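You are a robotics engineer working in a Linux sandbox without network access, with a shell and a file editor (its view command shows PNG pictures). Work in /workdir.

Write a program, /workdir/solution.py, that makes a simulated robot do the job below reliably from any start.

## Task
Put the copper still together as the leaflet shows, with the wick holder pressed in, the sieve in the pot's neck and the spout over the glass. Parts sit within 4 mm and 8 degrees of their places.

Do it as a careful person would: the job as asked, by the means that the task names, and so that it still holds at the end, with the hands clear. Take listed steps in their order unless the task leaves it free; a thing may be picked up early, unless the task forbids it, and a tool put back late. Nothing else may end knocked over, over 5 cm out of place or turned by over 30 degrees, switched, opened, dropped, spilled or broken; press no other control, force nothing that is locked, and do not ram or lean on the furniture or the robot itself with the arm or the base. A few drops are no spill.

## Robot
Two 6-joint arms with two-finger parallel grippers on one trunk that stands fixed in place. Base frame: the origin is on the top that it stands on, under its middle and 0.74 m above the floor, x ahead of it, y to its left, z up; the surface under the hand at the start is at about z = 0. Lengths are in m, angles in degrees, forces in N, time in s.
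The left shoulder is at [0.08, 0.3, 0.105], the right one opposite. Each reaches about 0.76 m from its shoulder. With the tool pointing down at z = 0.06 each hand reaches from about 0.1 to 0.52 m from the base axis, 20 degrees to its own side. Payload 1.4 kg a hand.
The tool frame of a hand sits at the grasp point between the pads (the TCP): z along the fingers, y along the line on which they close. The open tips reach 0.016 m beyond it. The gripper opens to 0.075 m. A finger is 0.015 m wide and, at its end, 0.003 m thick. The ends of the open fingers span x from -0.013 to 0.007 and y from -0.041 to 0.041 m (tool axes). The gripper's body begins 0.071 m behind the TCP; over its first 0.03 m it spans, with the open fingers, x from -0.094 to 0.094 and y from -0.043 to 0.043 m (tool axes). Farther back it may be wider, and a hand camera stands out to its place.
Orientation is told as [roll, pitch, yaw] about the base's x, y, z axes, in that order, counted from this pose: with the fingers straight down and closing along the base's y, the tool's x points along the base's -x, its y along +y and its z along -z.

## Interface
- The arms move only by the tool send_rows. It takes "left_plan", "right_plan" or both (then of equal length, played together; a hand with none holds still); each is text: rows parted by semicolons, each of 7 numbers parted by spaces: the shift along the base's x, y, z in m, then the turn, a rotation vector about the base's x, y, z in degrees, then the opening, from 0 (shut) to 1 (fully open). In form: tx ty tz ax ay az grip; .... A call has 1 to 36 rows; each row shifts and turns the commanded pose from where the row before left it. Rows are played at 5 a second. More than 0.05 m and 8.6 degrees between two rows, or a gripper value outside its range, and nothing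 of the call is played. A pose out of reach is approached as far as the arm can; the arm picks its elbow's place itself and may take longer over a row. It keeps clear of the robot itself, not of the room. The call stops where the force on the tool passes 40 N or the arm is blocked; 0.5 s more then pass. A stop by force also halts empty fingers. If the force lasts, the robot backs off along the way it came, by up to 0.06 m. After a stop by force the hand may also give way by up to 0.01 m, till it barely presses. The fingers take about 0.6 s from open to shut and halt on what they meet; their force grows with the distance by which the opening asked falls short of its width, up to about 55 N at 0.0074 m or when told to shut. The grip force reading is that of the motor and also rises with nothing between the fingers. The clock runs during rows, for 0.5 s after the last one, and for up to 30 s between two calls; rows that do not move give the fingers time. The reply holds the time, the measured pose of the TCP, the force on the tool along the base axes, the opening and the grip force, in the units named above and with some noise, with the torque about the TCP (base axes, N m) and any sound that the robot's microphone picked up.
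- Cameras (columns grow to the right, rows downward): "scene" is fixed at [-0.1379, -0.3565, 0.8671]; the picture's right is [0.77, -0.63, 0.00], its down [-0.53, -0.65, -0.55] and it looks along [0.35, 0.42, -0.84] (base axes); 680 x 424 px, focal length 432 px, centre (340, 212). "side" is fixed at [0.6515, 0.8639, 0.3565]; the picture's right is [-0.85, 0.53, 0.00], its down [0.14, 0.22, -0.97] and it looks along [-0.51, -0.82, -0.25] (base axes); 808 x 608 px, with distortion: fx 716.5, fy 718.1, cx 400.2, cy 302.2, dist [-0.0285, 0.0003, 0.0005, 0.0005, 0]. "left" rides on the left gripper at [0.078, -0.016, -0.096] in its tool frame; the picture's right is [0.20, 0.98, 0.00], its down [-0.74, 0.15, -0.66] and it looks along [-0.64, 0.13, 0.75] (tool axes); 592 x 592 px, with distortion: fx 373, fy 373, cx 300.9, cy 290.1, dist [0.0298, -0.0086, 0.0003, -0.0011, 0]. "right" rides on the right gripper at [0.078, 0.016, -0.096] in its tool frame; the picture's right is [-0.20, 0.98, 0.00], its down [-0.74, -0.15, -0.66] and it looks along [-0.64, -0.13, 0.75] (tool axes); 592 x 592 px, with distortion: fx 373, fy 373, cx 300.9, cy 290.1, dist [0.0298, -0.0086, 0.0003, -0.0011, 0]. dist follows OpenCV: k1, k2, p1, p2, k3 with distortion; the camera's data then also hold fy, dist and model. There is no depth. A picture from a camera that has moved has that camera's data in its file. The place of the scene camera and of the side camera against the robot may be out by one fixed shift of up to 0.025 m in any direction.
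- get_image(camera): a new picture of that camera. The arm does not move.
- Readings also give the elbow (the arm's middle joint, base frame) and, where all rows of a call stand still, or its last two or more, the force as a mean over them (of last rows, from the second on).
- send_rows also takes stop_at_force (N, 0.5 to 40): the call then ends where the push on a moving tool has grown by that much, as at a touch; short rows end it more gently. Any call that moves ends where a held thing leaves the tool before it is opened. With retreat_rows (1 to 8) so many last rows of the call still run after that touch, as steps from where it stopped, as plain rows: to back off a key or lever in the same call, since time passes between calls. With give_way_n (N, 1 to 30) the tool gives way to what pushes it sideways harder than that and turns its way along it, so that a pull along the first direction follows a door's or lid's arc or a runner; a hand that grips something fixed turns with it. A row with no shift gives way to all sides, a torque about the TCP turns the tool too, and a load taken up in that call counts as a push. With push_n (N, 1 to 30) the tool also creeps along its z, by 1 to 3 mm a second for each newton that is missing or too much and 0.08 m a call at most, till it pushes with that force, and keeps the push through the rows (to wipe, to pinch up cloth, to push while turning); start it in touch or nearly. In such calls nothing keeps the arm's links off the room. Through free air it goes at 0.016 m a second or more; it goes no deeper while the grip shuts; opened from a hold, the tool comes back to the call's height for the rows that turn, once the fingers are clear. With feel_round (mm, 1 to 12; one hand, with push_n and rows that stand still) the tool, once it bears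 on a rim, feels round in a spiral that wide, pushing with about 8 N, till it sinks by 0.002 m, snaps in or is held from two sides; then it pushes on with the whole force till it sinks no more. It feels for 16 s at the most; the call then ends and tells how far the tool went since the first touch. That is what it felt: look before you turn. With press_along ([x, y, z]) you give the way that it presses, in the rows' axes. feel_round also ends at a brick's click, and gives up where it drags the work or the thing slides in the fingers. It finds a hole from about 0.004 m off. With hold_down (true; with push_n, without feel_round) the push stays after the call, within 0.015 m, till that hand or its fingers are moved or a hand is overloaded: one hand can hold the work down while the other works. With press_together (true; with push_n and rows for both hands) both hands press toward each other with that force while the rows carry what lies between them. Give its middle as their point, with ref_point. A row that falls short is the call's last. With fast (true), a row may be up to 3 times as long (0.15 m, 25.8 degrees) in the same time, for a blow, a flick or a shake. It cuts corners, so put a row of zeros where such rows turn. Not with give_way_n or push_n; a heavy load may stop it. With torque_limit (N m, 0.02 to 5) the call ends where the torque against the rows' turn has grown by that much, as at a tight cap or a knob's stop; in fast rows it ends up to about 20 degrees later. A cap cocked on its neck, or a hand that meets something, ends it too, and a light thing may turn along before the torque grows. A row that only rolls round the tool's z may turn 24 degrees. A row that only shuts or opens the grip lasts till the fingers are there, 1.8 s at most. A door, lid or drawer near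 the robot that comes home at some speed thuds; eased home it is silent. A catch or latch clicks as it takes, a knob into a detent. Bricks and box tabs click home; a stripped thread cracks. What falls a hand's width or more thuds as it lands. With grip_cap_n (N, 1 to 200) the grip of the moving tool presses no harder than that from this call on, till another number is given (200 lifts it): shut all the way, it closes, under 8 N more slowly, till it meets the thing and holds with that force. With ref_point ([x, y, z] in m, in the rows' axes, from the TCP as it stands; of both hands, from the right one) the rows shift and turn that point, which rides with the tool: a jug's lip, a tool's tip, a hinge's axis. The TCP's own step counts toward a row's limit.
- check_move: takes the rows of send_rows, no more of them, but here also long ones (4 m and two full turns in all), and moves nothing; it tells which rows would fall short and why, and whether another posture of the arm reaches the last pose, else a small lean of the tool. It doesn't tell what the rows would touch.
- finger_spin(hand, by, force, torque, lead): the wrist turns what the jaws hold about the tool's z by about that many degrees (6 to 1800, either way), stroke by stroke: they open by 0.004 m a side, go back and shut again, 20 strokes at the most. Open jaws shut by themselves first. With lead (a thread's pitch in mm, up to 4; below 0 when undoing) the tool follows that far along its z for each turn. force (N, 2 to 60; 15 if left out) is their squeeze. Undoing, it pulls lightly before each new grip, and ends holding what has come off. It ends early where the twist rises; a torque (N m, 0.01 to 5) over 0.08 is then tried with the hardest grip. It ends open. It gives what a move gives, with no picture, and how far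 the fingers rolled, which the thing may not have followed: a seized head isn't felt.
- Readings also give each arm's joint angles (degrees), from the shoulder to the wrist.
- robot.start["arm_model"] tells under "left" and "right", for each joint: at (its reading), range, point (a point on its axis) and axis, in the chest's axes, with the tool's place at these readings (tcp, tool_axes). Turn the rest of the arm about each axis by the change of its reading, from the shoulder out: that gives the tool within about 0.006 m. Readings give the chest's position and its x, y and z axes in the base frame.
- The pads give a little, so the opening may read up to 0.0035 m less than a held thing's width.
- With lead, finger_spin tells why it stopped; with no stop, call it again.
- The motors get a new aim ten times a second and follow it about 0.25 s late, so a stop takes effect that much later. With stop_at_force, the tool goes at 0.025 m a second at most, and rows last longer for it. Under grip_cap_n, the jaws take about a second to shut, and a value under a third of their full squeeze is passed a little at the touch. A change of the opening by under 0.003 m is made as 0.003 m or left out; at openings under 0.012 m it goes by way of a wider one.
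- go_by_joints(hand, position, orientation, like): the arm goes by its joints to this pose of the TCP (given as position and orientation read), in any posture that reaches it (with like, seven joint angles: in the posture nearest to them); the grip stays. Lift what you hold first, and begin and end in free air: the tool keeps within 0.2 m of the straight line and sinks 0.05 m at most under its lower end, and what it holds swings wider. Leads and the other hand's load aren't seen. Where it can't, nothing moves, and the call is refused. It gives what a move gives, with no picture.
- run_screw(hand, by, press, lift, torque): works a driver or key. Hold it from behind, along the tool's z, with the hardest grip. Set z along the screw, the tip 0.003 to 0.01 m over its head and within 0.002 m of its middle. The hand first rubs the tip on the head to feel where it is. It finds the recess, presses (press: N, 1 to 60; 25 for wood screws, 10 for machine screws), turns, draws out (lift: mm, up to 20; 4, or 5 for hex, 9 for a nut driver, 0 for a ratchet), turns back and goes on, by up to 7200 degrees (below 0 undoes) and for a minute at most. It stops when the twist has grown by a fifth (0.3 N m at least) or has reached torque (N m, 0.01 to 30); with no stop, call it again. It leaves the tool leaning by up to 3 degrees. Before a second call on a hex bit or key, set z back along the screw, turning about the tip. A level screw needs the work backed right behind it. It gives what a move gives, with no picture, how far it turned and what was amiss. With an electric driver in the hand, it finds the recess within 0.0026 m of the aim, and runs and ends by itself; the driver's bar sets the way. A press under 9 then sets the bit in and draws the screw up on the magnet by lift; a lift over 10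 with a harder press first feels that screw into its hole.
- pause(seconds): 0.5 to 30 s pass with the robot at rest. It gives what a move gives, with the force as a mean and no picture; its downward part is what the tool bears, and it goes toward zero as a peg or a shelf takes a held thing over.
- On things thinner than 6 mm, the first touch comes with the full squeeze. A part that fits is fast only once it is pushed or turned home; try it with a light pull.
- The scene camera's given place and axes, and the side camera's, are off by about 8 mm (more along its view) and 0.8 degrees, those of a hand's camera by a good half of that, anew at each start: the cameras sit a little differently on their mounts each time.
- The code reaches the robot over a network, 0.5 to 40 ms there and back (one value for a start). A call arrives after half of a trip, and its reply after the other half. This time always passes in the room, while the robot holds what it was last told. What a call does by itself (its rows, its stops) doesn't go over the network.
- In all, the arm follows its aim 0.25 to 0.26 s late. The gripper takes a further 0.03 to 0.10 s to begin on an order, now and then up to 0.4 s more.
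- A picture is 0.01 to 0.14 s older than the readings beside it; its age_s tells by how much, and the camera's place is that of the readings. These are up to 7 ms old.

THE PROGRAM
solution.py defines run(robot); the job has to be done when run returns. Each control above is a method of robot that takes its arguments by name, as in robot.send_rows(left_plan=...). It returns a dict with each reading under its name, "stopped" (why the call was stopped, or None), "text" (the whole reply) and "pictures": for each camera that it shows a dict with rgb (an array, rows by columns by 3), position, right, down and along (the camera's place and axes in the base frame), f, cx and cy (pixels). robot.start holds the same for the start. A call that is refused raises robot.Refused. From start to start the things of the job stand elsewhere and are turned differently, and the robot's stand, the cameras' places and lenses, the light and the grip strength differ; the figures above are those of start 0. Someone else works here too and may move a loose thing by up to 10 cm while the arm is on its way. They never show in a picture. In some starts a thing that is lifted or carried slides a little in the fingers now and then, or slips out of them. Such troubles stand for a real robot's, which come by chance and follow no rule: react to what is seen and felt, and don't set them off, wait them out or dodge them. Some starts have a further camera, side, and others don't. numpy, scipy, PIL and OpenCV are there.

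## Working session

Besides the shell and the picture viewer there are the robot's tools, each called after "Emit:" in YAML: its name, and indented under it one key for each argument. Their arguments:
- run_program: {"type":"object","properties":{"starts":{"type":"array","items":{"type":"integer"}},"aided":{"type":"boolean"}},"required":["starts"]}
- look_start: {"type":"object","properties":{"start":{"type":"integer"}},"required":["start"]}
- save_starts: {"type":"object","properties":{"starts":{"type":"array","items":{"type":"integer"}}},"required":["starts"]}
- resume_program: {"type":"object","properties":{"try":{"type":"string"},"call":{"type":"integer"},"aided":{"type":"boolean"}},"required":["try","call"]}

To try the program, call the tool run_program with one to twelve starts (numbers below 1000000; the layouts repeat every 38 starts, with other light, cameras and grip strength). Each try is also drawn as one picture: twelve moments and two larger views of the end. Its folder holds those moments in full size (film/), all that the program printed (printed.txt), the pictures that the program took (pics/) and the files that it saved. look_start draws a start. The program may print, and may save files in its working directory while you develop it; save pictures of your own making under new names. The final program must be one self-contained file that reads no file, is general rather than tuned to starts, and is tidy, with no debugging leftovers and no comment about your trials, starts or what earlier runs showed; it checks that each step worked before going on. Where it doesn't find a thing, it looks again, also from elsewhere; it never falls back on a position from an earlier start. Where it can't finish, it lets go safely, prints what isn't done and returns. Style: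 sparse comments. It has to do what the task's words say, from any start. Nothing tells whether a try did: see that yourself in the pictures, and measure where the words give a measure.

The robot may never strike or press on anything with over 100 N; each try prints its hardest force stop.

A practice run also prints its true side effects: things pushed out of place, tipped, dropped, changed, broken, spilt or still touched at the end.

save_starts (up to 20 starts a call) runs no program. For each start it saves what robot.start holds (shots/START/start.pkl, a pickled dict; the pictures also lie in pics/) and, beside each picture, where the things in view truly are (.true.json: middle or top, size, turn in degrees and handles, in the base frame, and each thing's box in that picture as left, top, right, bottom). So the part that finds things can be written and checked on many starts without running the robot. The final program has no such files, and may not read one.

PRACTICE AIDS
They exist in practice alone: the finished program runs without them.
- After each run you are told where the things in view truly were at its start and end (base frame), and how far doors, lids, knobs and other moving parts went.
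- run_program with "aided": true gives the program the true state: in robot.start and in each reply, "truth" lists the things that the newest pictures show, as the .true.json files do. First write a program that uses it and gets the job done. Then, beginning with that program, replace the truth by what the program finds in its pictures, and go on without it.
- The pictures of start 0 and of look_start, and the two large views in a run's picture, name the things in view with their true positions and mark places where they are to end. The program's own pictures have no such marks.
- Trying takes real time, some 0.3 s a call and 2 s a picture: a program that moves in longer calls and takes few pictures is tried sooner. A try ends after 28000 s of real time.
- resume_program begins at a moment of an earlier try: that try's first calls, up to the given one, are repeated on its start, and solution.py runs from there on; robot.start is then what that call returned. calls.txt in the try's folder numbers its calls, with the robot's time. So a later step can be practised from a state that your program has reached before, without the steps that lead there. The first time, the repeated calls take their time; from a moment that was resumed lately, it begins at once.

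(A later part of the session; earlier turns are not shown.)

```bash
cd /workdir; cat src/i_job.py
```

```text
from h_plan import *


# ---------------------------------------------------------------- the job

PARKS = DEG * np.array([[turn, -20, 75, 65, 0, 0] for turn in (-70, -35, 0, 35, 70)])
LET_GO = np.r_[[1.5 * MM] * 2, 3 * MM, [2.5 * DEG] * 3]
FEET = {'trivet': LEGS, 'pail': [(0, 0, 0), (25, 0, 0)], 'pipe': [(0, 0, 81), (130, 0, 0)]}
PROBES = MM * np.array([(0, 0, 0), (0, 0, 0), (0, 0, 0), (2, 0, 0), (-2, 0, 0), (0, 2, 0), (0, -2, 0)])
CELLS = np.mgrid[-0.14:0.67:0.04, -0.82:0.83:0.04, 0.02:0.03].reshape(3, -1).T


def feet(name):
    return np.array(FEET.get(name, [(0, 0, 0)])) * MM


class Job(Driver):
    def __init__(self, robot):
        super().__init__(robot, World())
        self.done, self.shunned, self.unloaded = [], {name: [] for name in PARTS}, {}
        self.strikes, self.unfound, self.pressed, self.stow = Counter(), set(), False, False
        self.matches, self.trusted = {}, set()

    def play(self, arm, postures, gap=None, **options):
        stopped, name = super().play(arm, postures, gap, **options), arm.load
        if name and (arm.gap < 2 * MM or 'left the tool' in str(stopped)):
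            self.drop(arm)
            raise Trouble(f'the {name} has slipped out of the hand')
        return stopped

    # ------------------------------------------------------------ looking

    def look(self, arm):
        """Takes a picture in, and forgets the things that are not where they were."""
        world = self.world
        shot = self.robot.get_image(camera=arm.hand)['pictures'][arm.hand]
        sure = [name for name in FIXTURES if world.proof.get(name, 0) > 0.75]
        sight = Sight(world, arm, shot, self.done)
        sought = SHAPES if arm.hand in self.trusted else FIXTURES
        self.matches = matches = sight.absorb([name for name in sought if name not in self.done + sure])
        for name, match in matches.items():
            if match.score > 0.5 or name in sure or world.holder(name):
                self.strikes[name] = 0
            elif match.score < 0.15 and match.shown > 0.6 and match.area > (800 if name in self.done else 250):
                self.strikes[name] += 1
                if self.strikes[name] > (2 if name in self.done else 0):
                    self.forget(name)
        return matches

    def forget(self, name):
        self.world.forget(name)
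        self.strikes[name] = 0
        if name in self.done:
            del self.done[self.done.index(name):]

    def view(self, points, weights, spans, arms=None):
        """Looks at the points with the free arm that can do it best. Returns that arm, or None."""
        world = self.world
        options = [(*choose_view(world, arm, points, weights, spans, self.rng), arm)
                   for arm in arms or world.arms.values() if not arm.load]
        worth, q, arm = max(options, key=lambda option: option[0])
        try:
            if worth > 0:
                self.go(arm, q, FULL)
                self.look(arm)
                return arm
        except Trouble as trouble:
            print(trouble)
        return None

    def inspect(self, name, span=0.2, about=None):
        """Looks at the thing, or at what lies close about these points of it. Returns the arm that did, or None."""
        points = SHAPES[name].balls[:, :3]
        points = points[::7] if about is None else points[cKDTree(about).query(points)[0] < 0.02]
        points, ones = apply(self.world.where(name), points), np.ones(len(points))
        for stretch in (1, 1.3, 1.8):
            if arm := self.view(points, ones, ones * stretch * max(span, 1.8 * SHAPES[name].radius)):
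                return arm
        return None

    def find(self, needed, doubted):
        """Looks over the table, and closely at whatever hints at a thing, till all are known and the doubted ones clearly."""
        world, spans, unseen = self.world, np.array([[0.36], [0.2]]) + 0 * CELLS[:, 0], np.ones((2, len(CELLS)))

        def around(point, width):
            return np.exp(-(norm((CELLS - point)[:, :2]) / width) ** 2)

        for count in range(90):
            missing = [name for name in SHAPES if name not in world.poses]
            if count == 50:
                self.unfound.update(missing)
            missing = [name for name in missing if name in needed or name not in self.unfound]
            hints = sum(around(world.centre(name), 0.03) for name in doubted if world.proof.get(name, 1) < 0.55) * unseen[1]
            if not missing and (hints.max() < 0.1 or count > 50):
                return
            hints += sum(around(world.clues[name], 0.03) for name in missing if name in world.clues) * unseen[1]
            likely = sum(0.03 + around(world.last_seen[name], 0.15) if name in world.last_seen else 1 for name in missing)
            weights = unseen * [[1], [0.04]] * likely * world.on_table(CELLS) + [[0], [25]] * hints
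            weights *= world.gaps(CELLS, 0, PARTS, table=False) > -5 * MM
            some = weights > 1e-4 * weights.max()
            arm = self.view(CELLS[some.nonzero()[1]], weights[some], spans[some]) if some.any() else None
            if arm:
                camera = arm.tool() @ arm.lens()
                shown = quality(camera, CELLS, spans) * unhidden(world, arm, camera[:3, 3], CELLS + 0.02 * UP)
                unseen *= 1 - 0.85 * shown
            unseen *= np.where(weights == weights.max(), 0.8, 1)
        raise Lost(f'cannot find the {" and the ".join(missing)}')

    def watch(self, arm, doubt=0.25):
        """Looks at how the load lies in the hand. Returns whether that could be told."""
        for scale in (1, 8):
            self.world.shake(arm.load, wobble(self.world.poses[arm.load], arm.tool(), scale * doubt))
            score = self.look(arm).get(arm.load, Match()).score
            if score > 0.55:
                break
        return score > 0.45

    def calibrate(self, arm):
        """Looks at the board till it is clear how the hand truly points."""
        world, good = self.world, 0
        for _ in range(12):
            points = CELLS[norm(CELLS - [0.33, 0, 0]) < 0.25]
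            if 'board' in world.poses:
                points = apply(world.poses['board'], SHAPES['board'].balls[:, :3])
            weights = self.rng.random(len(points)) ** 4
            if self.view(points, weights, np.full(len(points), 0.4 - 0.08 * good), [arm]):
                match = self.matches.get('board', Match())
                good += match.score > 0.75 and match.area > 10000
            if good == 2:
                break
        self.trusted.add(arm.hand)

    # ------------------------------------------------------------ single moves

    def make_way(self, arm, postures):
        """Parks the other arm clear of these postures."""
        other = self.world.other(arm)
        points, radii = arm.balls(postures, FULL)
        spots, sizes = other.balls(PARKS, FULL)
        worth = np.minimum([separation(points, radii, spot, sizes).min() for spot in spots], 0.12)
        worth += 3 * self.world.clearance(other, PARKS, FULL, alone=True) - 0.03 * travel(PARKS, other.q)
        if travel(PARKS[worth.argmax()], other.q) > 0.02:
            self.go(other, PARKS[worth.argmax()])

    def withdraw(self, arm, gap):
        self.grip(arm, gap)
        self.reach(arm, arm.tool() @ shift(-BACK * UP), 0.25)

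    def pick(self, name, move):
        """Takes the part up, unless it turns out to lie elsewhere."""
        world, arm, planned = self.world, move.arm, self.world.where(name)
        grip = inv(planned) @ move.take

        def target(back):
            if name not in world.poses:
                raise Trouble(f'the {name} has gone')
            T = world.where(name)
            T = turned_like(name, T, planned) @ grip
            if apart(move.take, T) > 7 * MM:
                raise Trouble(f'the {name} lies elsewhere')
            return T @ shift(-back * UP)

        q = arm.solve(move.take @ shift(-np.array([0.12, 0.095, 0.07, BACK])[:, None] * UP))
        self.make_way(arm, q)
        for outlook in q[:3][(room(q[:3]) > 2 * DEG) & (world.clearance(arm, q[:3], FULL) > 0.015)][:1]:
            self.go(arm, outlook, FULL)
            self.look(arm)
        self.go(arm, arm.solve(target(BACK)), move.gap)
        self.look(arm)
        if world.clearance(arm, arm.solve(np.array([target(0), target(BACK / 2)])), move.gap, [name], tips=2.5).min() < -4 * MM:
            raise Trouble(f'something is in the way of the {name}')
        self.settle(arm, target(BACK - 5 * MM), np.zeros((1, 3)), 1.5 * MM)
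        self.shunned[name].append(inv(unrolled(name, planned)) @ move.take)
        try:
            self.reach(arm, target(6 * MM), 0.2)
            self.look(arm)
            self.settle(arm, target(0), [move.depth * UP], 0.9 * MM)
            self.grip(arm, 0, grip_cap_n=30 if name == 'glass' else 200)
            if arm.gap < 2 * MM or abs(arm.gap + MM - move.width) > (8 if name == 'wick' else 5) * MM:
                world.put(name, world.where(name), 3 * LET_GO)
                raise Trouble(f'the fingers missed the {name}')
        except Trouble:
            self.withdraw(arm, move.gap)
            raise
        taken = arm.tool()
        self.load(arm, name)
        self.reach(arm, shift(LIFT * UP) @ taken, 0.15)
        if not self.watch(arm):
            self.reach(arm, taken, 0.1, free=False)
            self.release(arm, move.gap)
            raise Trouble(f'the {name} is not held well')
        self.shunned[name].pop()

    def load(self, arm, name):
        T = inv(arm.tool()) @ self.world.where(name)
        self.world.put(name, T, np.repeat([0.5 * MM, 0.3 * DEG], 3), 1)
        self.world.shake(name, about_pads(T, np.diag([0, 1.5 * MM, 0]), 1.5 * DEG * np.eye(3)))
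        arm.load, self.unloaded[arm.hand] = name, self.friction[arm.hand].terms[:, 0].copy()
        self.friction[arm.hand].reload()

    def unload(self, arm):
        world, name = self.world, arm.load
        T, arm.load, self.stow = world.where(name), None, False
        world.put(name, T, LET_GO, 0.6)
        world.last_seen[name] = world.centre(name)
        self.friction[arm.hand].reload(self.unloaded[arm.hand])
        return name

    def release(self, arm, gap):
        self.unload(arm)
        self.withdraw(arm, gap)
        self.look(arm)

    def drop(self, arm):
        """The load is gone: into its seat if it was just above it, or else who knows where."""
        world, name = self.world, self.unload(arm)
        if SEATS[name][0] in (*self.done, 'board') and norm((world.where(name) - seat(world, name))[:2, 3]) < 0.015:
            world.put(name, turned_like(name, seat(world, name), world.where(name)), 3 * LET_GO, 0.6)
            self.reach(arm, arm.tool() @ shift(-BACK * UP), 0.25)
            self.inspect(name)
        else:
            self.forget(name)

    def lay(self, name, move):
        """Puts the part down on the table."""
        world, arm = self.world, move.arm

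        def target(height):
            return shift((height - lowest(name, move.leave @ world.poses[name])) * UP) @ move.leave

        self.make_way(arm, arm.solve(target(LIFT)[None]))
        self.go(arm, arm.solve(target(LIFT)))
        planned = world.poses[name]
        self.watch(arm)
        if apart(planned, world.poses[name]) > 8 * MM:
            raise Trouble(f'the {name} has slid in the fingers')
        self.reach(arm, target(4 * MM), 0.2)
        self.reach(arm, target(-MM), 0.06, free=False)
        self.release(arm, move.gap)

    def insert(self, name, move):
        """Lets the part down into its seat."""
        world, arm, depth = self.world, move.arm, SEATS[name][2] * MM

        def target(height, aside=np.zeros(3)):
            if SEATS[name][0] not in world.poses:
                raise Trouble(f'the {SEATS[name][0]} has gone')
            T = turned_like(name, seat(world, name), move.leave @ world.poses[name])
            return shift(height * UP + aside) @ T @ inv(world.poses[name])

        def hover(height, aside=np.zeros(3)):
            self.settle(arm, target(height, aside), apply(world.poses[name], feet(name)), 0.65 * MM)

        def height():
            return (apply(world.where(name), feet(name)) - apply(seat(world, name), feet(name)))[:, 2].max()

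        def watch(doubt=0.25):
            self.stow = not self.watch(arm, doubt)
            if self.stow:
                raise Trouble(f'cannot tell how the {name} lies in the hand')
            if apart(move.leave, target(0)) > 12 * MM:
                raise Trouble(f'the {name} has slid in the fingers')

        self.make_way(arm, arm.solve(target(headroom(name))[None]))
        self.go(arm, arm.solve(target(headroom(name) + 0.015)))
        clear, spotter = arm.tool(), None
        watch()
        try:
            if headroom(name) > depth:
                hover(headroom(name) + 4 * MM)
                watch()
            for count, aside in enumerate(PROBES):
                self.reach(arm, target(depth + 4 * MM), 0.15)
                watch()
                if spotter:
                    self.look(spotter)
                elif count or name == 'pipe':
                    spotter = self.inspect(name, about=feet(name))
                hover(depth + 1.5 * MM, aside)
                self.reach(arm, target(max(depth - 7 * MM, -2 * MM), aside), 0.04, free=False)
                world.loosen(arm.hand, ARM_DOUBT[18:])
                watch(0.5)
                if spotter:
                    self.look(spotter)
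                if height() < max(depth - 4 * MM, 0.55 * depth):
                    break
            else:
                self.stow = True
                raise Trouble(f'the {name} does not go in')
        except Trouble:
            if arm.load:
                self.reach(arm, shift((clear - arm.tool())[2, 3] * UP) @ arm.tool(), 0.15, free=False)
            raise
        for lower in (2 * MM, 6 * MM):
            if height() > MM:
                self.reach(arm, shift(-(height() + lower) * UP) @ arm.tool(), 0.08, free=False)
        self.release(arm, move.gap)

    def press(self, name):
        """Pushes the part home with a fingertip on either side of its middle."""
        world = self.world
        arm, frame = plan_press(world, name)

        def target(height):
            if not self.seated(name, PROUD, 2):
                raise Trouble(f'the {name} is not in its seat')
            return shift(apply(world.where(name), [0, 0, COLLAR]) + height * UP) @ frame

        self.make_way(arm, arm.solve(target(BACK)[None]))
        self.go(arm, arm.solve(target(BACK)), STRADDLE)
        self.look(arm)
        self.reach(arm, target(0.012), 0.2)
        self.look(arm)
        self.settle(arm, target(2 * MM), [0.015 * UP], 0.8 * MM)
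        above, idle, force, push = arm.tool(), np.array(self.reply[arm.hand + '_contact_force']), np.zeros(3), PUSH
        for _ in range(12):
            step = np.clip((force - push * UP) / 1500, -0.012, 0.012) - 0.001 * UP
            self.play(arm, arm.solve(shift(np.linspace(0, step, 4)[[1, 2, 3, 3]]) @ arm.tool(self.aimed(arm))))
            force = np.array(self.reply[arm.hand + '_contact_force']) - idle
            if 'snap' in self.reply['text']:
                push = min(push, max(force[2] + 8, 20))
            if force[2] > push - 2:
                self.pressed = True
                break
        self.reach(arm, above, 0.1, free=False)
        self.reach(arm, shift(BACK * UP) @ above, 0.2)
        world.loosen(name, LET_GO)
        self.look(arm)
        self.pressed = self.pressed and self.seated(name)

    # ------------------------------------------------------------ the steps in their order

    def seated(self, name, proud=0.0, slack=1.0):
        world = self.world
        if not {name, SEATS[name][0], *(['coil'] if name == 'pipe' else [])} <= set(world.poses) or world.holder(name):
            return False
        T = turned_like(name, seat(world, name), world.where(name))
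        marks = [CUP] if name == 'coil' else feet(name) if name in FEET else [SHAPES[name].centre]
        miss = apply(world.where(name), marks) - apply(T, marks)
        miss[:, 2] -= np.clip(miss[:, 2], 0, proud)
        return norm(miss).max() < 3 * MM * slack and norm(offset(T, world.where(name))[3:]) < 6 * DEG * slack + 10 * proud

    def accept(self, name):
        T = turned_like(name, seat(self.world, name), self.world.where(name))
        self.world.assume(name, T, [0.5 * MM, 0.5 * MM, 0.3 * MM, *[0.012 if name == 'coil' else 0.005] * 2, 1])
        self.done.append(name)

    def advance(self, name):
        """Takes one step for the sake of this part."""
        world, proud = self.world, PROUD if name == 'wick' and not self.pressed else 0
        self.find([name, *FIXTURES], [name] if name not in world.poses or not self.seated(name, proud, 6) else [])
        if not set(earlier(name)) <= set(self.done):
            return
        for span in (0.2, 0.17, 0.25):
            if name == 'pail' and name in world.poses and not world.spout_seen and not world.holder(name):
                self.inspect(name, span, SHAPES[name].solids[1].path[1:])
                self.stow = not world.spout_seen and self.rng.random() < 0.5
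        for span in (0.18, 0.24):
            if self.seated(name, proud, 6) and not self.seated(name, proud):
                world.loosen(name, LET_GO)
                self.inspect(name, span)
        if self.seated(name, proud) and proud:
            self.press(name)
        elif self.seated(name, slack=1.3):
            self.accept(name)
        elif name in world.poses and set(earlier(name)) <= set(self.done):
            self.shift(next_move(world, name, self.shunned, self.stow))

    def shift(self, move):
        if not move.arm.load:
            self.pick(move.name, move)
        elif move.lay_by:
            self.lay(move.name, move)
        else:
            self.insert(move.name, move)

    def review(self):
        """Looks the finished still over; a part that is out of its seat has to be done again."""
        for name in ('dome', 'pail', 'trivet'):
            if name in self.done:
                self.inspect(name, 0.3)
        self.done = list(takewhile(lambda name: self.seated(name, slack=2), self.done))

    def assemble(self):
        if not self.world.poses:
            for arm in self.world.arms.values():
                self.glide(arm, [DEG * np.array([0, 15, 70, 70, 0, 0]), REST])
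            for arm in self.world.arms.values():
                self.calibrate(arm)
            self.find(FIXTURES, PARTS)
        effort = Counter()
        while todo := [name for name in PARTS if name not in self.done]:
            effort[todo[0]] += 1
            if effort[todo[0]] > 45:
                raise Lost(f'gave up on the {todo[0]}')
            try:
                self.advance(todo[0])
                if len(self.done) == len(PARTS):
                    self.review()
            except Trouble as trouble:
                print(trouble)
                effort[todo[0]] += 2

    def work(self):
        try:
            self.assemble()
        except (Trouble, Lost) as trouble:
            print(trouble)
        for arm in list(self.world.arms.values()) * 3:
            try:
                if arm.load:
                    self.shift(next_move(self.world, arm.load, self.shunned, True))
                self.make_way(self.world.other(arm), self.world.other(arm).q[None])
            except Trouble as trouble:
                print(trouble)
        todo = [name for name in PARTS if name not in self.done]
        print(f'not in place: {", ".join(todo)}' if todo else 'the still is put together')


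def run(robot):
    Job(robot).work()
```

```bash
cd /workdir; cat dev/drops.py dev/wrap.py; ls dev
```

```text
"""Development only: lets parts fall and takes pictures of them."""
from wrap import *
import wrap
FALLEN={}
_obstacles=World.obstacles
World.obstacles=lambda s,without:_obstacles(s,without)+[(b,shift(c*[1,1,0])) for b,c in FALLEN.values()]
def random_view(job,c,span):
    w=job.world; rng=job.rng; arms=list(w.arms.values()); rng.shuffle(arms)
    for arm in sorted(arms,key=lambda a:norm(c-foot(a.hand))+rng.uniform(0,.25)):
        n=3000; bearing=np.arctan2(*(c-foot(arm.hand))[1::-1]); turn,pitch,roll=(rng.normal(0,1,(3,n)).T*[.8,.45,1.]+[0,.3,0]).T
        cam=spin(2,bearing+turn)@spin(1,-pitch)@pose(DOWN)@spin(2,roll)@arm.lens()
        sight=unit(np.c_[rng.uniform(-.35,.35,n),rng.uniform(-.45,.05,n),np.ones(n)]); sight=(cam[:,:3,:3]@sight[...,None])[...,0]
        cam[:,:3,3]=c-sight*(span*rng.uniform(.9,1.25,(n,1))); q=arm.solve(cam@inv(arm.lens())); q=q[(room(q)>.1)&(sight[:,2]<-.3)][:300]
        if not len(q): continue
        for g in q[(w.clearances(arm,q,FULL)>[.022,.03]).all(1)][:3]:
            try: job.go(arm,g,rng.choice([FULL,FULL,rng.uniform(.03,FULL)])); job.look(arm); return True
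            except Trouble as t: log('!!',t)
def whereabouts(job,robot):
    for cam in('scene',):
        for t in robot.get_image(camera=cam).get('truth') or []:
            n=NAMES.get(t['name'])
            if n in FALLEN:
                r=SHAPES[n].radius*.85; c=np.array(t['centre']); FALLEN[n]=(block((-r,r),(-r,r),(0,min(2*abs(c[2]),c[2]+r)+.005)),c)
                if n==job.focus: log('FELL',n,np.array(t['centre'])*1e3,'tilt',t['tilt'])
def let_fall(job,robot,name):
    w=job.world; rng=job.rng; far=[np.array([9.,9,0])]
    job.find([name],[name])
    move=still.plan(w,name,EASY,avoid=far)[0] or still.plan(w,name,TIGHT,avoid=far)[0]
    if not move: return log('!! no plan')
    arm=move.arm
    try:
        job.pick(name,move)
        spots=np.unique(np.array([apply(T,SHAPES[name].centre)*[1,1,0] for T in lay_bys(w,name,8,())]).round(3),axis=0); n=6000
        tool=spin(2,rng.uniform(-2,2,n))@spin(1,rng.uniform(-1.9,.9,n))@spin(0,rng.normal(0,.8,n))@pose(DOWN)@spin(2,rng.uniform(-2,2,n))
        T=tool@w.poses[name]; T[:,:3,3]+=spots[rng.integers(len(spots),size=n)]-apply(T,SHAPES[name].centre[None])[:,0]
        h=rng.choice([.02,.04,.1]); T[:,2,3]+=h+rng.uniform(0,.04,n)-lowest(name,T); q=arm.solve(T@inv(w.poses[name])); ok=room(q)>.08
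        want=rng.choice([80,100,130,170])*DEG; q=q[ok][np.argsort(abs(tilt(T[ok])-want))][:600]
        for g in q[w.clearance(arm,q,FULL,load=(name,w.poses[name]),alone=True)>.012][:4]:
            try: job.make_way(arm,g[None]); job.go(arm,g); break
            except Trouble as t:
                log('!!',t)
                if not arm.load: raise
        job.watch(arm); log('  tilt %.0f at'%(tilt(w.where(name))/DEG),w.centre(name)*1e3,'low %.0f'%(lowest(name,w.where(name))*1e3))
    except Trouble as t:
        log('!!',t)
        if name in w.poses and not arm.load: return
    c=w.centre(name) if name in w.poses else w.last_seen[name]
    if arm.load: job.unload(arm); job.forget(name)
    job.done.append(name); job.unfound.add(name); FALLEN[name]=(block((-.03,.03),(-.03,.03),(0,.04)),c)
    job.grip(arm,FULL)
    for T in(arm.tool()@shift(-BACK*UP),None):
        try: job.reach(arm,shift(.05*UP)@arm.tool() if T is None else T,.3)
        except Trouble as t: log('!!',t)
    job.make_way(w.other(arm),w.other(arm).q[None]); robot.pause(seconds=3); whereabouts(job,robot); c=FALLEN[name][1]
    if c[2]>-.01:
        for span in(.3,.24,.2,.17,.15,.135,.125): random_view(job,c,max(span,1.6*SHAPES[name].radius))
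def run(robot):
    spy=Spy(robot); job=Logged(spy); job.rng=rng=np.random.default_rng(int(os.getcwd().split('start')[-1]))
    try:
        for arm in job.world.arms.values(): job.glide(arm,[DEG*np.array([0,15,70,70,0,0]),REST])
        for arm in job.world.arms.values(): job.calibrate(arm)
        job.find(FIXTURES,PARTS)
        for name in rng.permutation(PARTS):
            name=job.focus=str(name); log('ADVANCE',name)
            try: let_fall(job,robot,name)
            except (Trouble,Lost) as t: log('!!',t)
            if any(a.load for a in job.world.arms.values()): break
    except Exception: log(traceback.format_exc()); print(traceback.format_exc()[-400:])
    finish(job)
"""Development only: runs the job with a log, snapshots and errors against the truth."""
import os; os.environ.setdefault('OPENBLAS_NUM_THREADS','1')
from truth import *
import still,pickle,time,traceback,functools,resource,glob,builtins
cv2.setNumThreads(1)
np.set_printoptions(precision=1,suppress=True,linewidth=250)
LOG=[None]
def log(*a):
    LOG[0]=LOG[0] or open('log.txt','a')
    builtins.print(*a,file=LOG[0],flush=True)
def say(*a): log('!!',*a)
still.print=say
class Spy:
    def __init__(s,robot): s.r=robot; s.start=robot.start; s.Refused=robot.Refused; s.n=0; s.pics=0; s.truth=robot.start.get('truth'); s.t=0; s.known={}
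    def __getattr__(s,k):
        f=getattr(s.r,k)
        def call(**kw):
            s.n+=1; r=f(**kw)
            if k=='get_image': s.pics+=1; s.truth=r.get('truth'); s.shot=r['pictures'][kw['camera']]; s.known.update({NAMES[t['name']]:t for t in s.truth or [] if t['name'] in NAMES})
            else:
                s.t=r.get('t',s.t)
                if r.get('stopped'): log('   STOP',r['stopped'])
                if 'out of reach' in r['text']: log('   REACH',[l for l in r['text'].split('\n') if 'reach' in l][0][:300],[(np.array(r[h+'_joint angles'])).round().tolist() for h in SIDE])
                extra=[l for l in r['text'].split('\n') if 'sound' in l or 'heard' in l]
                if extra: log('   SOUND',extra)
            return r
        return call
def mid(n): return np.array([{'pail':.013,'pipe':.065}.get(n,0),0,(SHAPES[n].high[2])/2])
def errors(w,truth,names):
    out=[]
    for t in truth or []:
        n=NAMES.get(t['name'])
        if n in names and n in w.poses and n!='leaflet':
            T=w.where(n); out.append('%s%s/%.1f(%.1f)'%(n[:4],(1e3*(apply(T,mid(n))-t['centre'])).round(1),tilt(T)/DEG,t['tilt']))
    return ' '.join(out)
class Logged(Job):
    focus=None
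    def __getstate__(s): return {k:v for k,v in s.__dict__.items() if k not in('robot','reply')}
    def look(s,arm,*a,**k):
        w=s.world; before=pickle.dumps(w); t=time.process_time(); known=set(w.poses)
        m=super().look(arm,*a,**k); r=s.robot
        os.makedirs('looks',exist_ok=True)
        pickle.dump(dict(before=before,after=pickle.dumps(w),hand=arm.hand,done=list(s.done),truth=r.truth,call=r.n,shot={k:v for k,v in r.shot.items() if k!='rgb'}),open('looks/%03d.pkl'%r.pics,'wb'))
        names=[s.focus,SEATS[s.focus][0]] if s.focus else list(set(w.poses)-known)
        log('  pic',r.pics,'c%d'%r.n,arm.hand[0],'%.1fs'%(time.process_time()-t),' '.join('%s:%.2f/%d'%(n[:4],m[n].score,m[n].area) for n in m if n in names or (m[n].score<.5 and m[n].area>100)),'|',errors(w,r.truth,names))
        return m
    def advance(s,name,*a):
        s.focus=name; os.makedirs('snaps',exist_ok=True); pickle.dump(s,open('snaps/%04d_%s.pkl'%(s.robot.n,name),'wb'))
        log('ADVANCE',name,'call',s.robot.n,'t %.0f'%s.robot.t,'cpu %.0f'%time.process_time()); return super().advance(name,*a)
def traced(name):
    f=getattr(Job,name)
    def g(s,*a,**k):
        log(' ',name,*[x if isinstance(x,str) else x.hand if isinstance(x,Arm) else '' for x in a]); return f(s,*a,**k)
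    setattr(Logged,name,g)
for n in('pick','lay','insert','release','inspect','press','drop','review','forget'):
    if hasattr(Job,n): traced(n)
_plan=still.next_move
def planned(world,name,*a):
    t=time.process_time(); m=_plan(world,name,*a)
    log('  plan',m.name,m.arm.hand,'w %.0f gap %.0f d %.0f'%(m.width*1e3,m.gap*1e3,m.depth*1e3),'lay' if m.lay_by else 'seat','lean',None if m.take is None else round(180-tilt(m.take)/DEG),round(180-tilt(m.leave)/DEG),'%.1fs'%(time.process_time()-t)); return m
still.next_move=planned
def finish(job):
    w=job.world; pickle.dump(job,open('end.pkl','wb'))
    print('t %.0f calls %d pics %d cpu %.0f MB %d'%(job.robot.t,job.robot.n,job.robot.pics,time.process_time(),resource.getrusage(0).ru_maxrss/1e3),'todo',[n for n in PARTS if n not in job.done][:3])
def align(w,tr):
    n=[k for k in tr if k in w.poses and k!='leaflet']; A=np.array([apply(w.where(k),mid(k)) for k in n]); B=np.array([tr[k]['centre'] for k in n])
    R=Rotation.align_vectors((B-B.mean(0))*[1,1,0],(A-A.mean(0))*[1,1,0])[0]; E=R.apply(A-A.mean(0))-(B-B.mean(0))
    return ' '.join('%s %.0f/%.0f'%(k[:4],1e3*norm(e),tilt(w.where(k))/DEG-tr[k]['tilt']) for k,e in zip(n,E) if norm(e)>.0025 or abs(tilt(w.where(k))/DEG-tr[k]['tilt'])>5)
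def survey(robot):
    spy=Spy(robot); job=Logged(spy)
    try:
        for arm in job.world.arms.values(): job.glide(arm,[DEG*np.array([0,15,70,70,0,0]),REST])
        job.find(FIXTURES,list(SHAPES))
    except Exception: log(traceback.format_exc()); print(traceback.format_exc()[-300:])
    print('off:',align(job.world,spy.known),'weak',{k:round(v,2) for k,v in job.world.proof.items() if v<.55}); finish(job)
def run(robot,snap=None):
    spy=Spy(robot)
    if snap:
        job=pickle.load(open(snap,'rb')); job.robot=spy; job.reply=robot.start
    else: job=Logged(spy)
    try: job.work()
    except Exception: log(traceback.format_exc()); print(traceback.format_exc()[-400:])
    finish(job)
__pycache__
ba.py
cal.py
collect.py
data.py
drops.py
dry.py
errfit.py
ev.py
evv.py
ex.py
exp1.py
exp2.py
geom.py
hog.py
jlabel.py
kin.py
label.py
layouts.pkl
lost.py
mont.py
params.json
pmodel.py
q1.py
q2.py
q3.py
q4.py
q5.py
re2.py
refine.py
replay.py
rv.py
sfm.py
sm.py
still.py
t10.py
t11.py
t2.py
t3.py
t4.py
t5.py
t6.py
t7.py
t8.py
t9.py
tplan.py
train.py
truth.py
wrap.py
```

```bash
cd /workdir; grep -h FELL runs/027*/log.txt | sed 's/.*FELL/FELL/' | sort | awk '{print $2, $NF}' | awk '{a[$1]=a[$1]" "$2} END{for(k in a) print k, a[k]}'; grep -h 'REACH\|!!' runs/027*/log.txt | cut -c1-220 | head -70
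```

```text
wick  90 0 90 90 90
sieve  71 113 0 113 0
column  90 0 90 180 90 180 90 90
pail  89 0 89 87 89 89 0
trivet  68 68 68 180 68 180
pipe  0 94 94 94 94 94
thermometer  180 90 180
pot  27 0 118 0 0
glass  90 90 90 90 0 90 90
dome  91 0 0 108 108 108 108 108
burner  0 0 180 138 0 137 137 0
coil  90 90 90 90 90 84
   REACH left hand out of reach, approached as far as the arm can: row 1 (row 1: the arm would meet the robot's body; short by 0.005 m and 1.0 degrees) [[63.0, -24.0, 0.0, 135.0, 72.0, 87.0, 44.0], [35.0, -20.0, 0.0, 75.
!! the left arm was stopped: out of reach
!! the place is out of the left arm's reach
!! the pipe has slipped out of the hand
!! the pipe has slipped out of the hand
   REACH right hand out of reach, approached as far as the arm can: row 4 (row 4: the arm would meet the other arm; short by 0.011 m and 0.0 degrees) [[1.0, -20.0, 0.0, 74.0, 65.0, 90.0, 0.0], [83.0, 50.0, 0.0, 93.0, -69
!! the right arm was stopped: out of reach
   REACH right hand out of reach, approached as far as the arm can: row 3 (row 3: the arm would meet the robot's body; short by 0.005 m and 0.0 degrees) [[-35.0, -20.0, 0.0, 75.0, 64.0, 90.0, -0.0], [88.0, -7.0, 0.0, 156
!! the right arm was stopped: out of reach
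!! no plan
!! no plan
!! the trivet lies elsewhere
!! the coil lies elsewhere
!! no plan
!! the place is out of the right arm's reach
!! no plan
   REACH right hand out of reach, approached as far as the arm can: row 4 (row 4: the arm would meet the robot's body; short by 0.007 m and 0.0 degrees) [[35.0, -21.0, 0.0, 75.0, 65.0, 90.0, -0.0], [-96.0, -12.0, 0.0, 14
!! the right arm was stopped: out of reach
!! the place is out of the left arm's reach
!! the place is out of the left arm's reach
!! the place is out of the left arm's reach
!! the burner has slipped out of the hand
!! the burner has slipped out of the hand
   REACH right hand out of reach, approached as far as the arm can: row 26 (row 26: the arm would meet the robot's body; short by 0.007 m and 1.0 degrees) [[-0.0, -20.0, 0.0, 76.0, 64.0, 90.0, -0.0], [89.0, 6.0, 0.0, 128
!! the right arm was stopped: out of reach
!! no plan
!! the place is out of the left arm's reach
!! the left arm was stopped: stopped in row 5 (left hand): the force on the tool passed its limit at 77 N (the readings are from after the stop); the commanded pose is now the measured one
!! the left arm was stopped: stopped in row 4 (left hand): the force on the tool passed its limit at 40 N (the readings are from after the stop); the commanded pose is now the measured one
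!! no plan
!! the place is out of the left arm's reach
!! no plan
!! no plan
!! the place is out of the left arm's reach
!! the coil has slipped out of the hand
!! the coil has slipped out of the hand
!! no plan
!! the place is out of the left arm's reach
!! the place is out of the left arm's reach
!! the glass lies elsewhere
!! the thermometer is not held well
!! the place is out of the left arm's reach
!! no plan
!! no plan
!! no plan
!! the glass lies elsewhere
!! the wick is not held well
!! the place is out of the left arm's reach
!! no plan
!! the place is out of the left arm's reach
!! the place is out of the right arm's reach
!! no plan
!! the left hand was stopped: stopped in row 3 (left hand): the arm was blocked; the commanded pose is now the measured one
```

```bash
cd /workdir; for r in 207 208; do echo == $r; grep -v '^  pic' runs/027_start$r/log.txt | cut -c1-200 | head -120; done
```

```text
== 207
ADVANCE glass
  tilt 100 at [492.3 299.   99.3] low 76
  forget glass
FELL glass [307. 449.  20.] tilt 90
ADVANCE pipe
  tilt 170 at [402.  267.6 190.5] low 135
  forget pipe
   SOUND ['heard: thud']
FELL pipe [385. 266.  10.] tilt 94
ADVANCE wick
  tilt 81 at [339.  102.7 140. ] low 128
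  forget wick
   SOUND ['heard: thud']
FELL wick [501. 174.  11.] tilt 90
ADVANCE pail
  tilt 77 at [354.1 103.1  81.3] low 25
  forget pail
FELL pail [340.  80.  50.] tilt 87
ADVANCE column
  tilt 79 at [ 475.8 -195.9  162.5] low 138
  forget column
   SOUND ['heard: thud']
FELL column [ 373. -244.   44.] tilt 90
ADVANCE burner
  forget pot
  tilt 100 at [ 178.1 -103.8  134.1] low 110
  forget burner
   SOUND ['heard: thud']
FELL burner [ 145. -150.   15.] tilt 0
ADVANCE dome
  tilt 81 at [ 234.4 -104.1   49.9] low 19
  forget dome
!! the place is out of the left arm's reach
FELL dome [191. -84.  26.] tilt 108
ADVANCE trivet
  tilt 92 at [ 221.7 -223.3   90.2] low 41
  forget trivet
FELL trivet [ 210. -235.   36.] tilt 68
ADVANCE coil
  tilt 100 at [ 474.5 -166.8  147.3] low 119
  forget coil
   SOUND ['heard: thud']
FELL coil [ 510. -226.   24.] tilt 90
ADVANCE thermometer
  tilt 93 at [479.   57.4  60.1] low 44
  forget thermometer
FELL thermometer [445. 150.  16.] tilt 180
  forget sieve
ADVANCE pot
  tilt 90 at [ 389.7 -371.9  145.2] low 95
  forget pot
   SOUND ['heard: thud']
   STOP stopped in row 5 (left hand): the force on the tool passed its limit at 77 N (the readings are from after the stop); the commanded pose is now the measured one
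!! the left arm was stopped: stopped in row 5 (left hand): the force on the tool passed its limit at 77 N (the readings are from after the stop); the commanded pose is now the measured one
   STOP stopped in row 4 (left hand): the force on the tool passed its limit at 40 N (the readings are from after the stop); the commanded pose is now the measured one
!! the left arm was stopped: stopped in row 4 (left hand): the force on the tool passed its limit at 40 N (the readings are from after the stop); the commanded pose is now the measured one
ADVANCE sieve
!! no plan
== 208
ADVANCE burner
  tilt 82 at [ 182.8 -131.1   78.7] low 53
  forget burner
FELL burner [ 169. -189.   15.] tilt 0
  forget wick
  forget thermometer
ADVANCE coil
  forget wick
  tilt 80 at [125.9  91.6  88.8] low 61
  forget coil
FELL coil [ 87. 139.  24.] tilt 90
ADVANCE column
  forget thermometer
  tilt 81 at [ 230.3 -128.7   73.6] low 49
  forget column
FELL column [182. -93.  29.] tilt 180
ADVANCE dome
  tilt 99 at [ 380.1 -177.   159.6] low 132
  forget dome
   SOUND ['heard: thud']
FELL dome [ 349. -150.   37.] tilt 0
ADVANCE glass
  tilt 80 at [378.4 425.1  71.2] low 49
  forget glass
FELL glass [127. 285.  20.] tilt 90
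ADVANCE pipe
  forget thermometer
  tilt 71 at [305.8 303.6  79. ] low 38
  forget pipe
   SOUND ['heard: thud']
!! the place is out of the left arm's reach
FELL pipe [319. 301.  10.] tilt 94
ADVANCE sieve
  tilt 77 at [ 390.8 -386.    89.4] low 67
  forget sieve
FELL sieve [ 349. -421.   12.] tilt 113
ADVANCE trivet
  tilt 89 at [498.3 393.4  97.6] low 50
  forget trivet
   SOUND ['heard: thud']
FELL trivet [496. -34.  34.] tilt 180
  forget thermometer
ADVANCE pail
  tilt 74 at [ 382.2 -301.9   68.4] low 12
  forget pail
FELL pail [ 356. -302.   44.] tilt 89
ADVANCE thermometer
!! no plan
ADVANCE wick
!! no plan
ADVANCE pot
  forget thermometer
  tilt 85 at [  79.6 -130.5   82.8] low 32
  forget pot
!! the place is out of the left arm's reach
FELL pot [  71. -136.   56.] tilt 27
```

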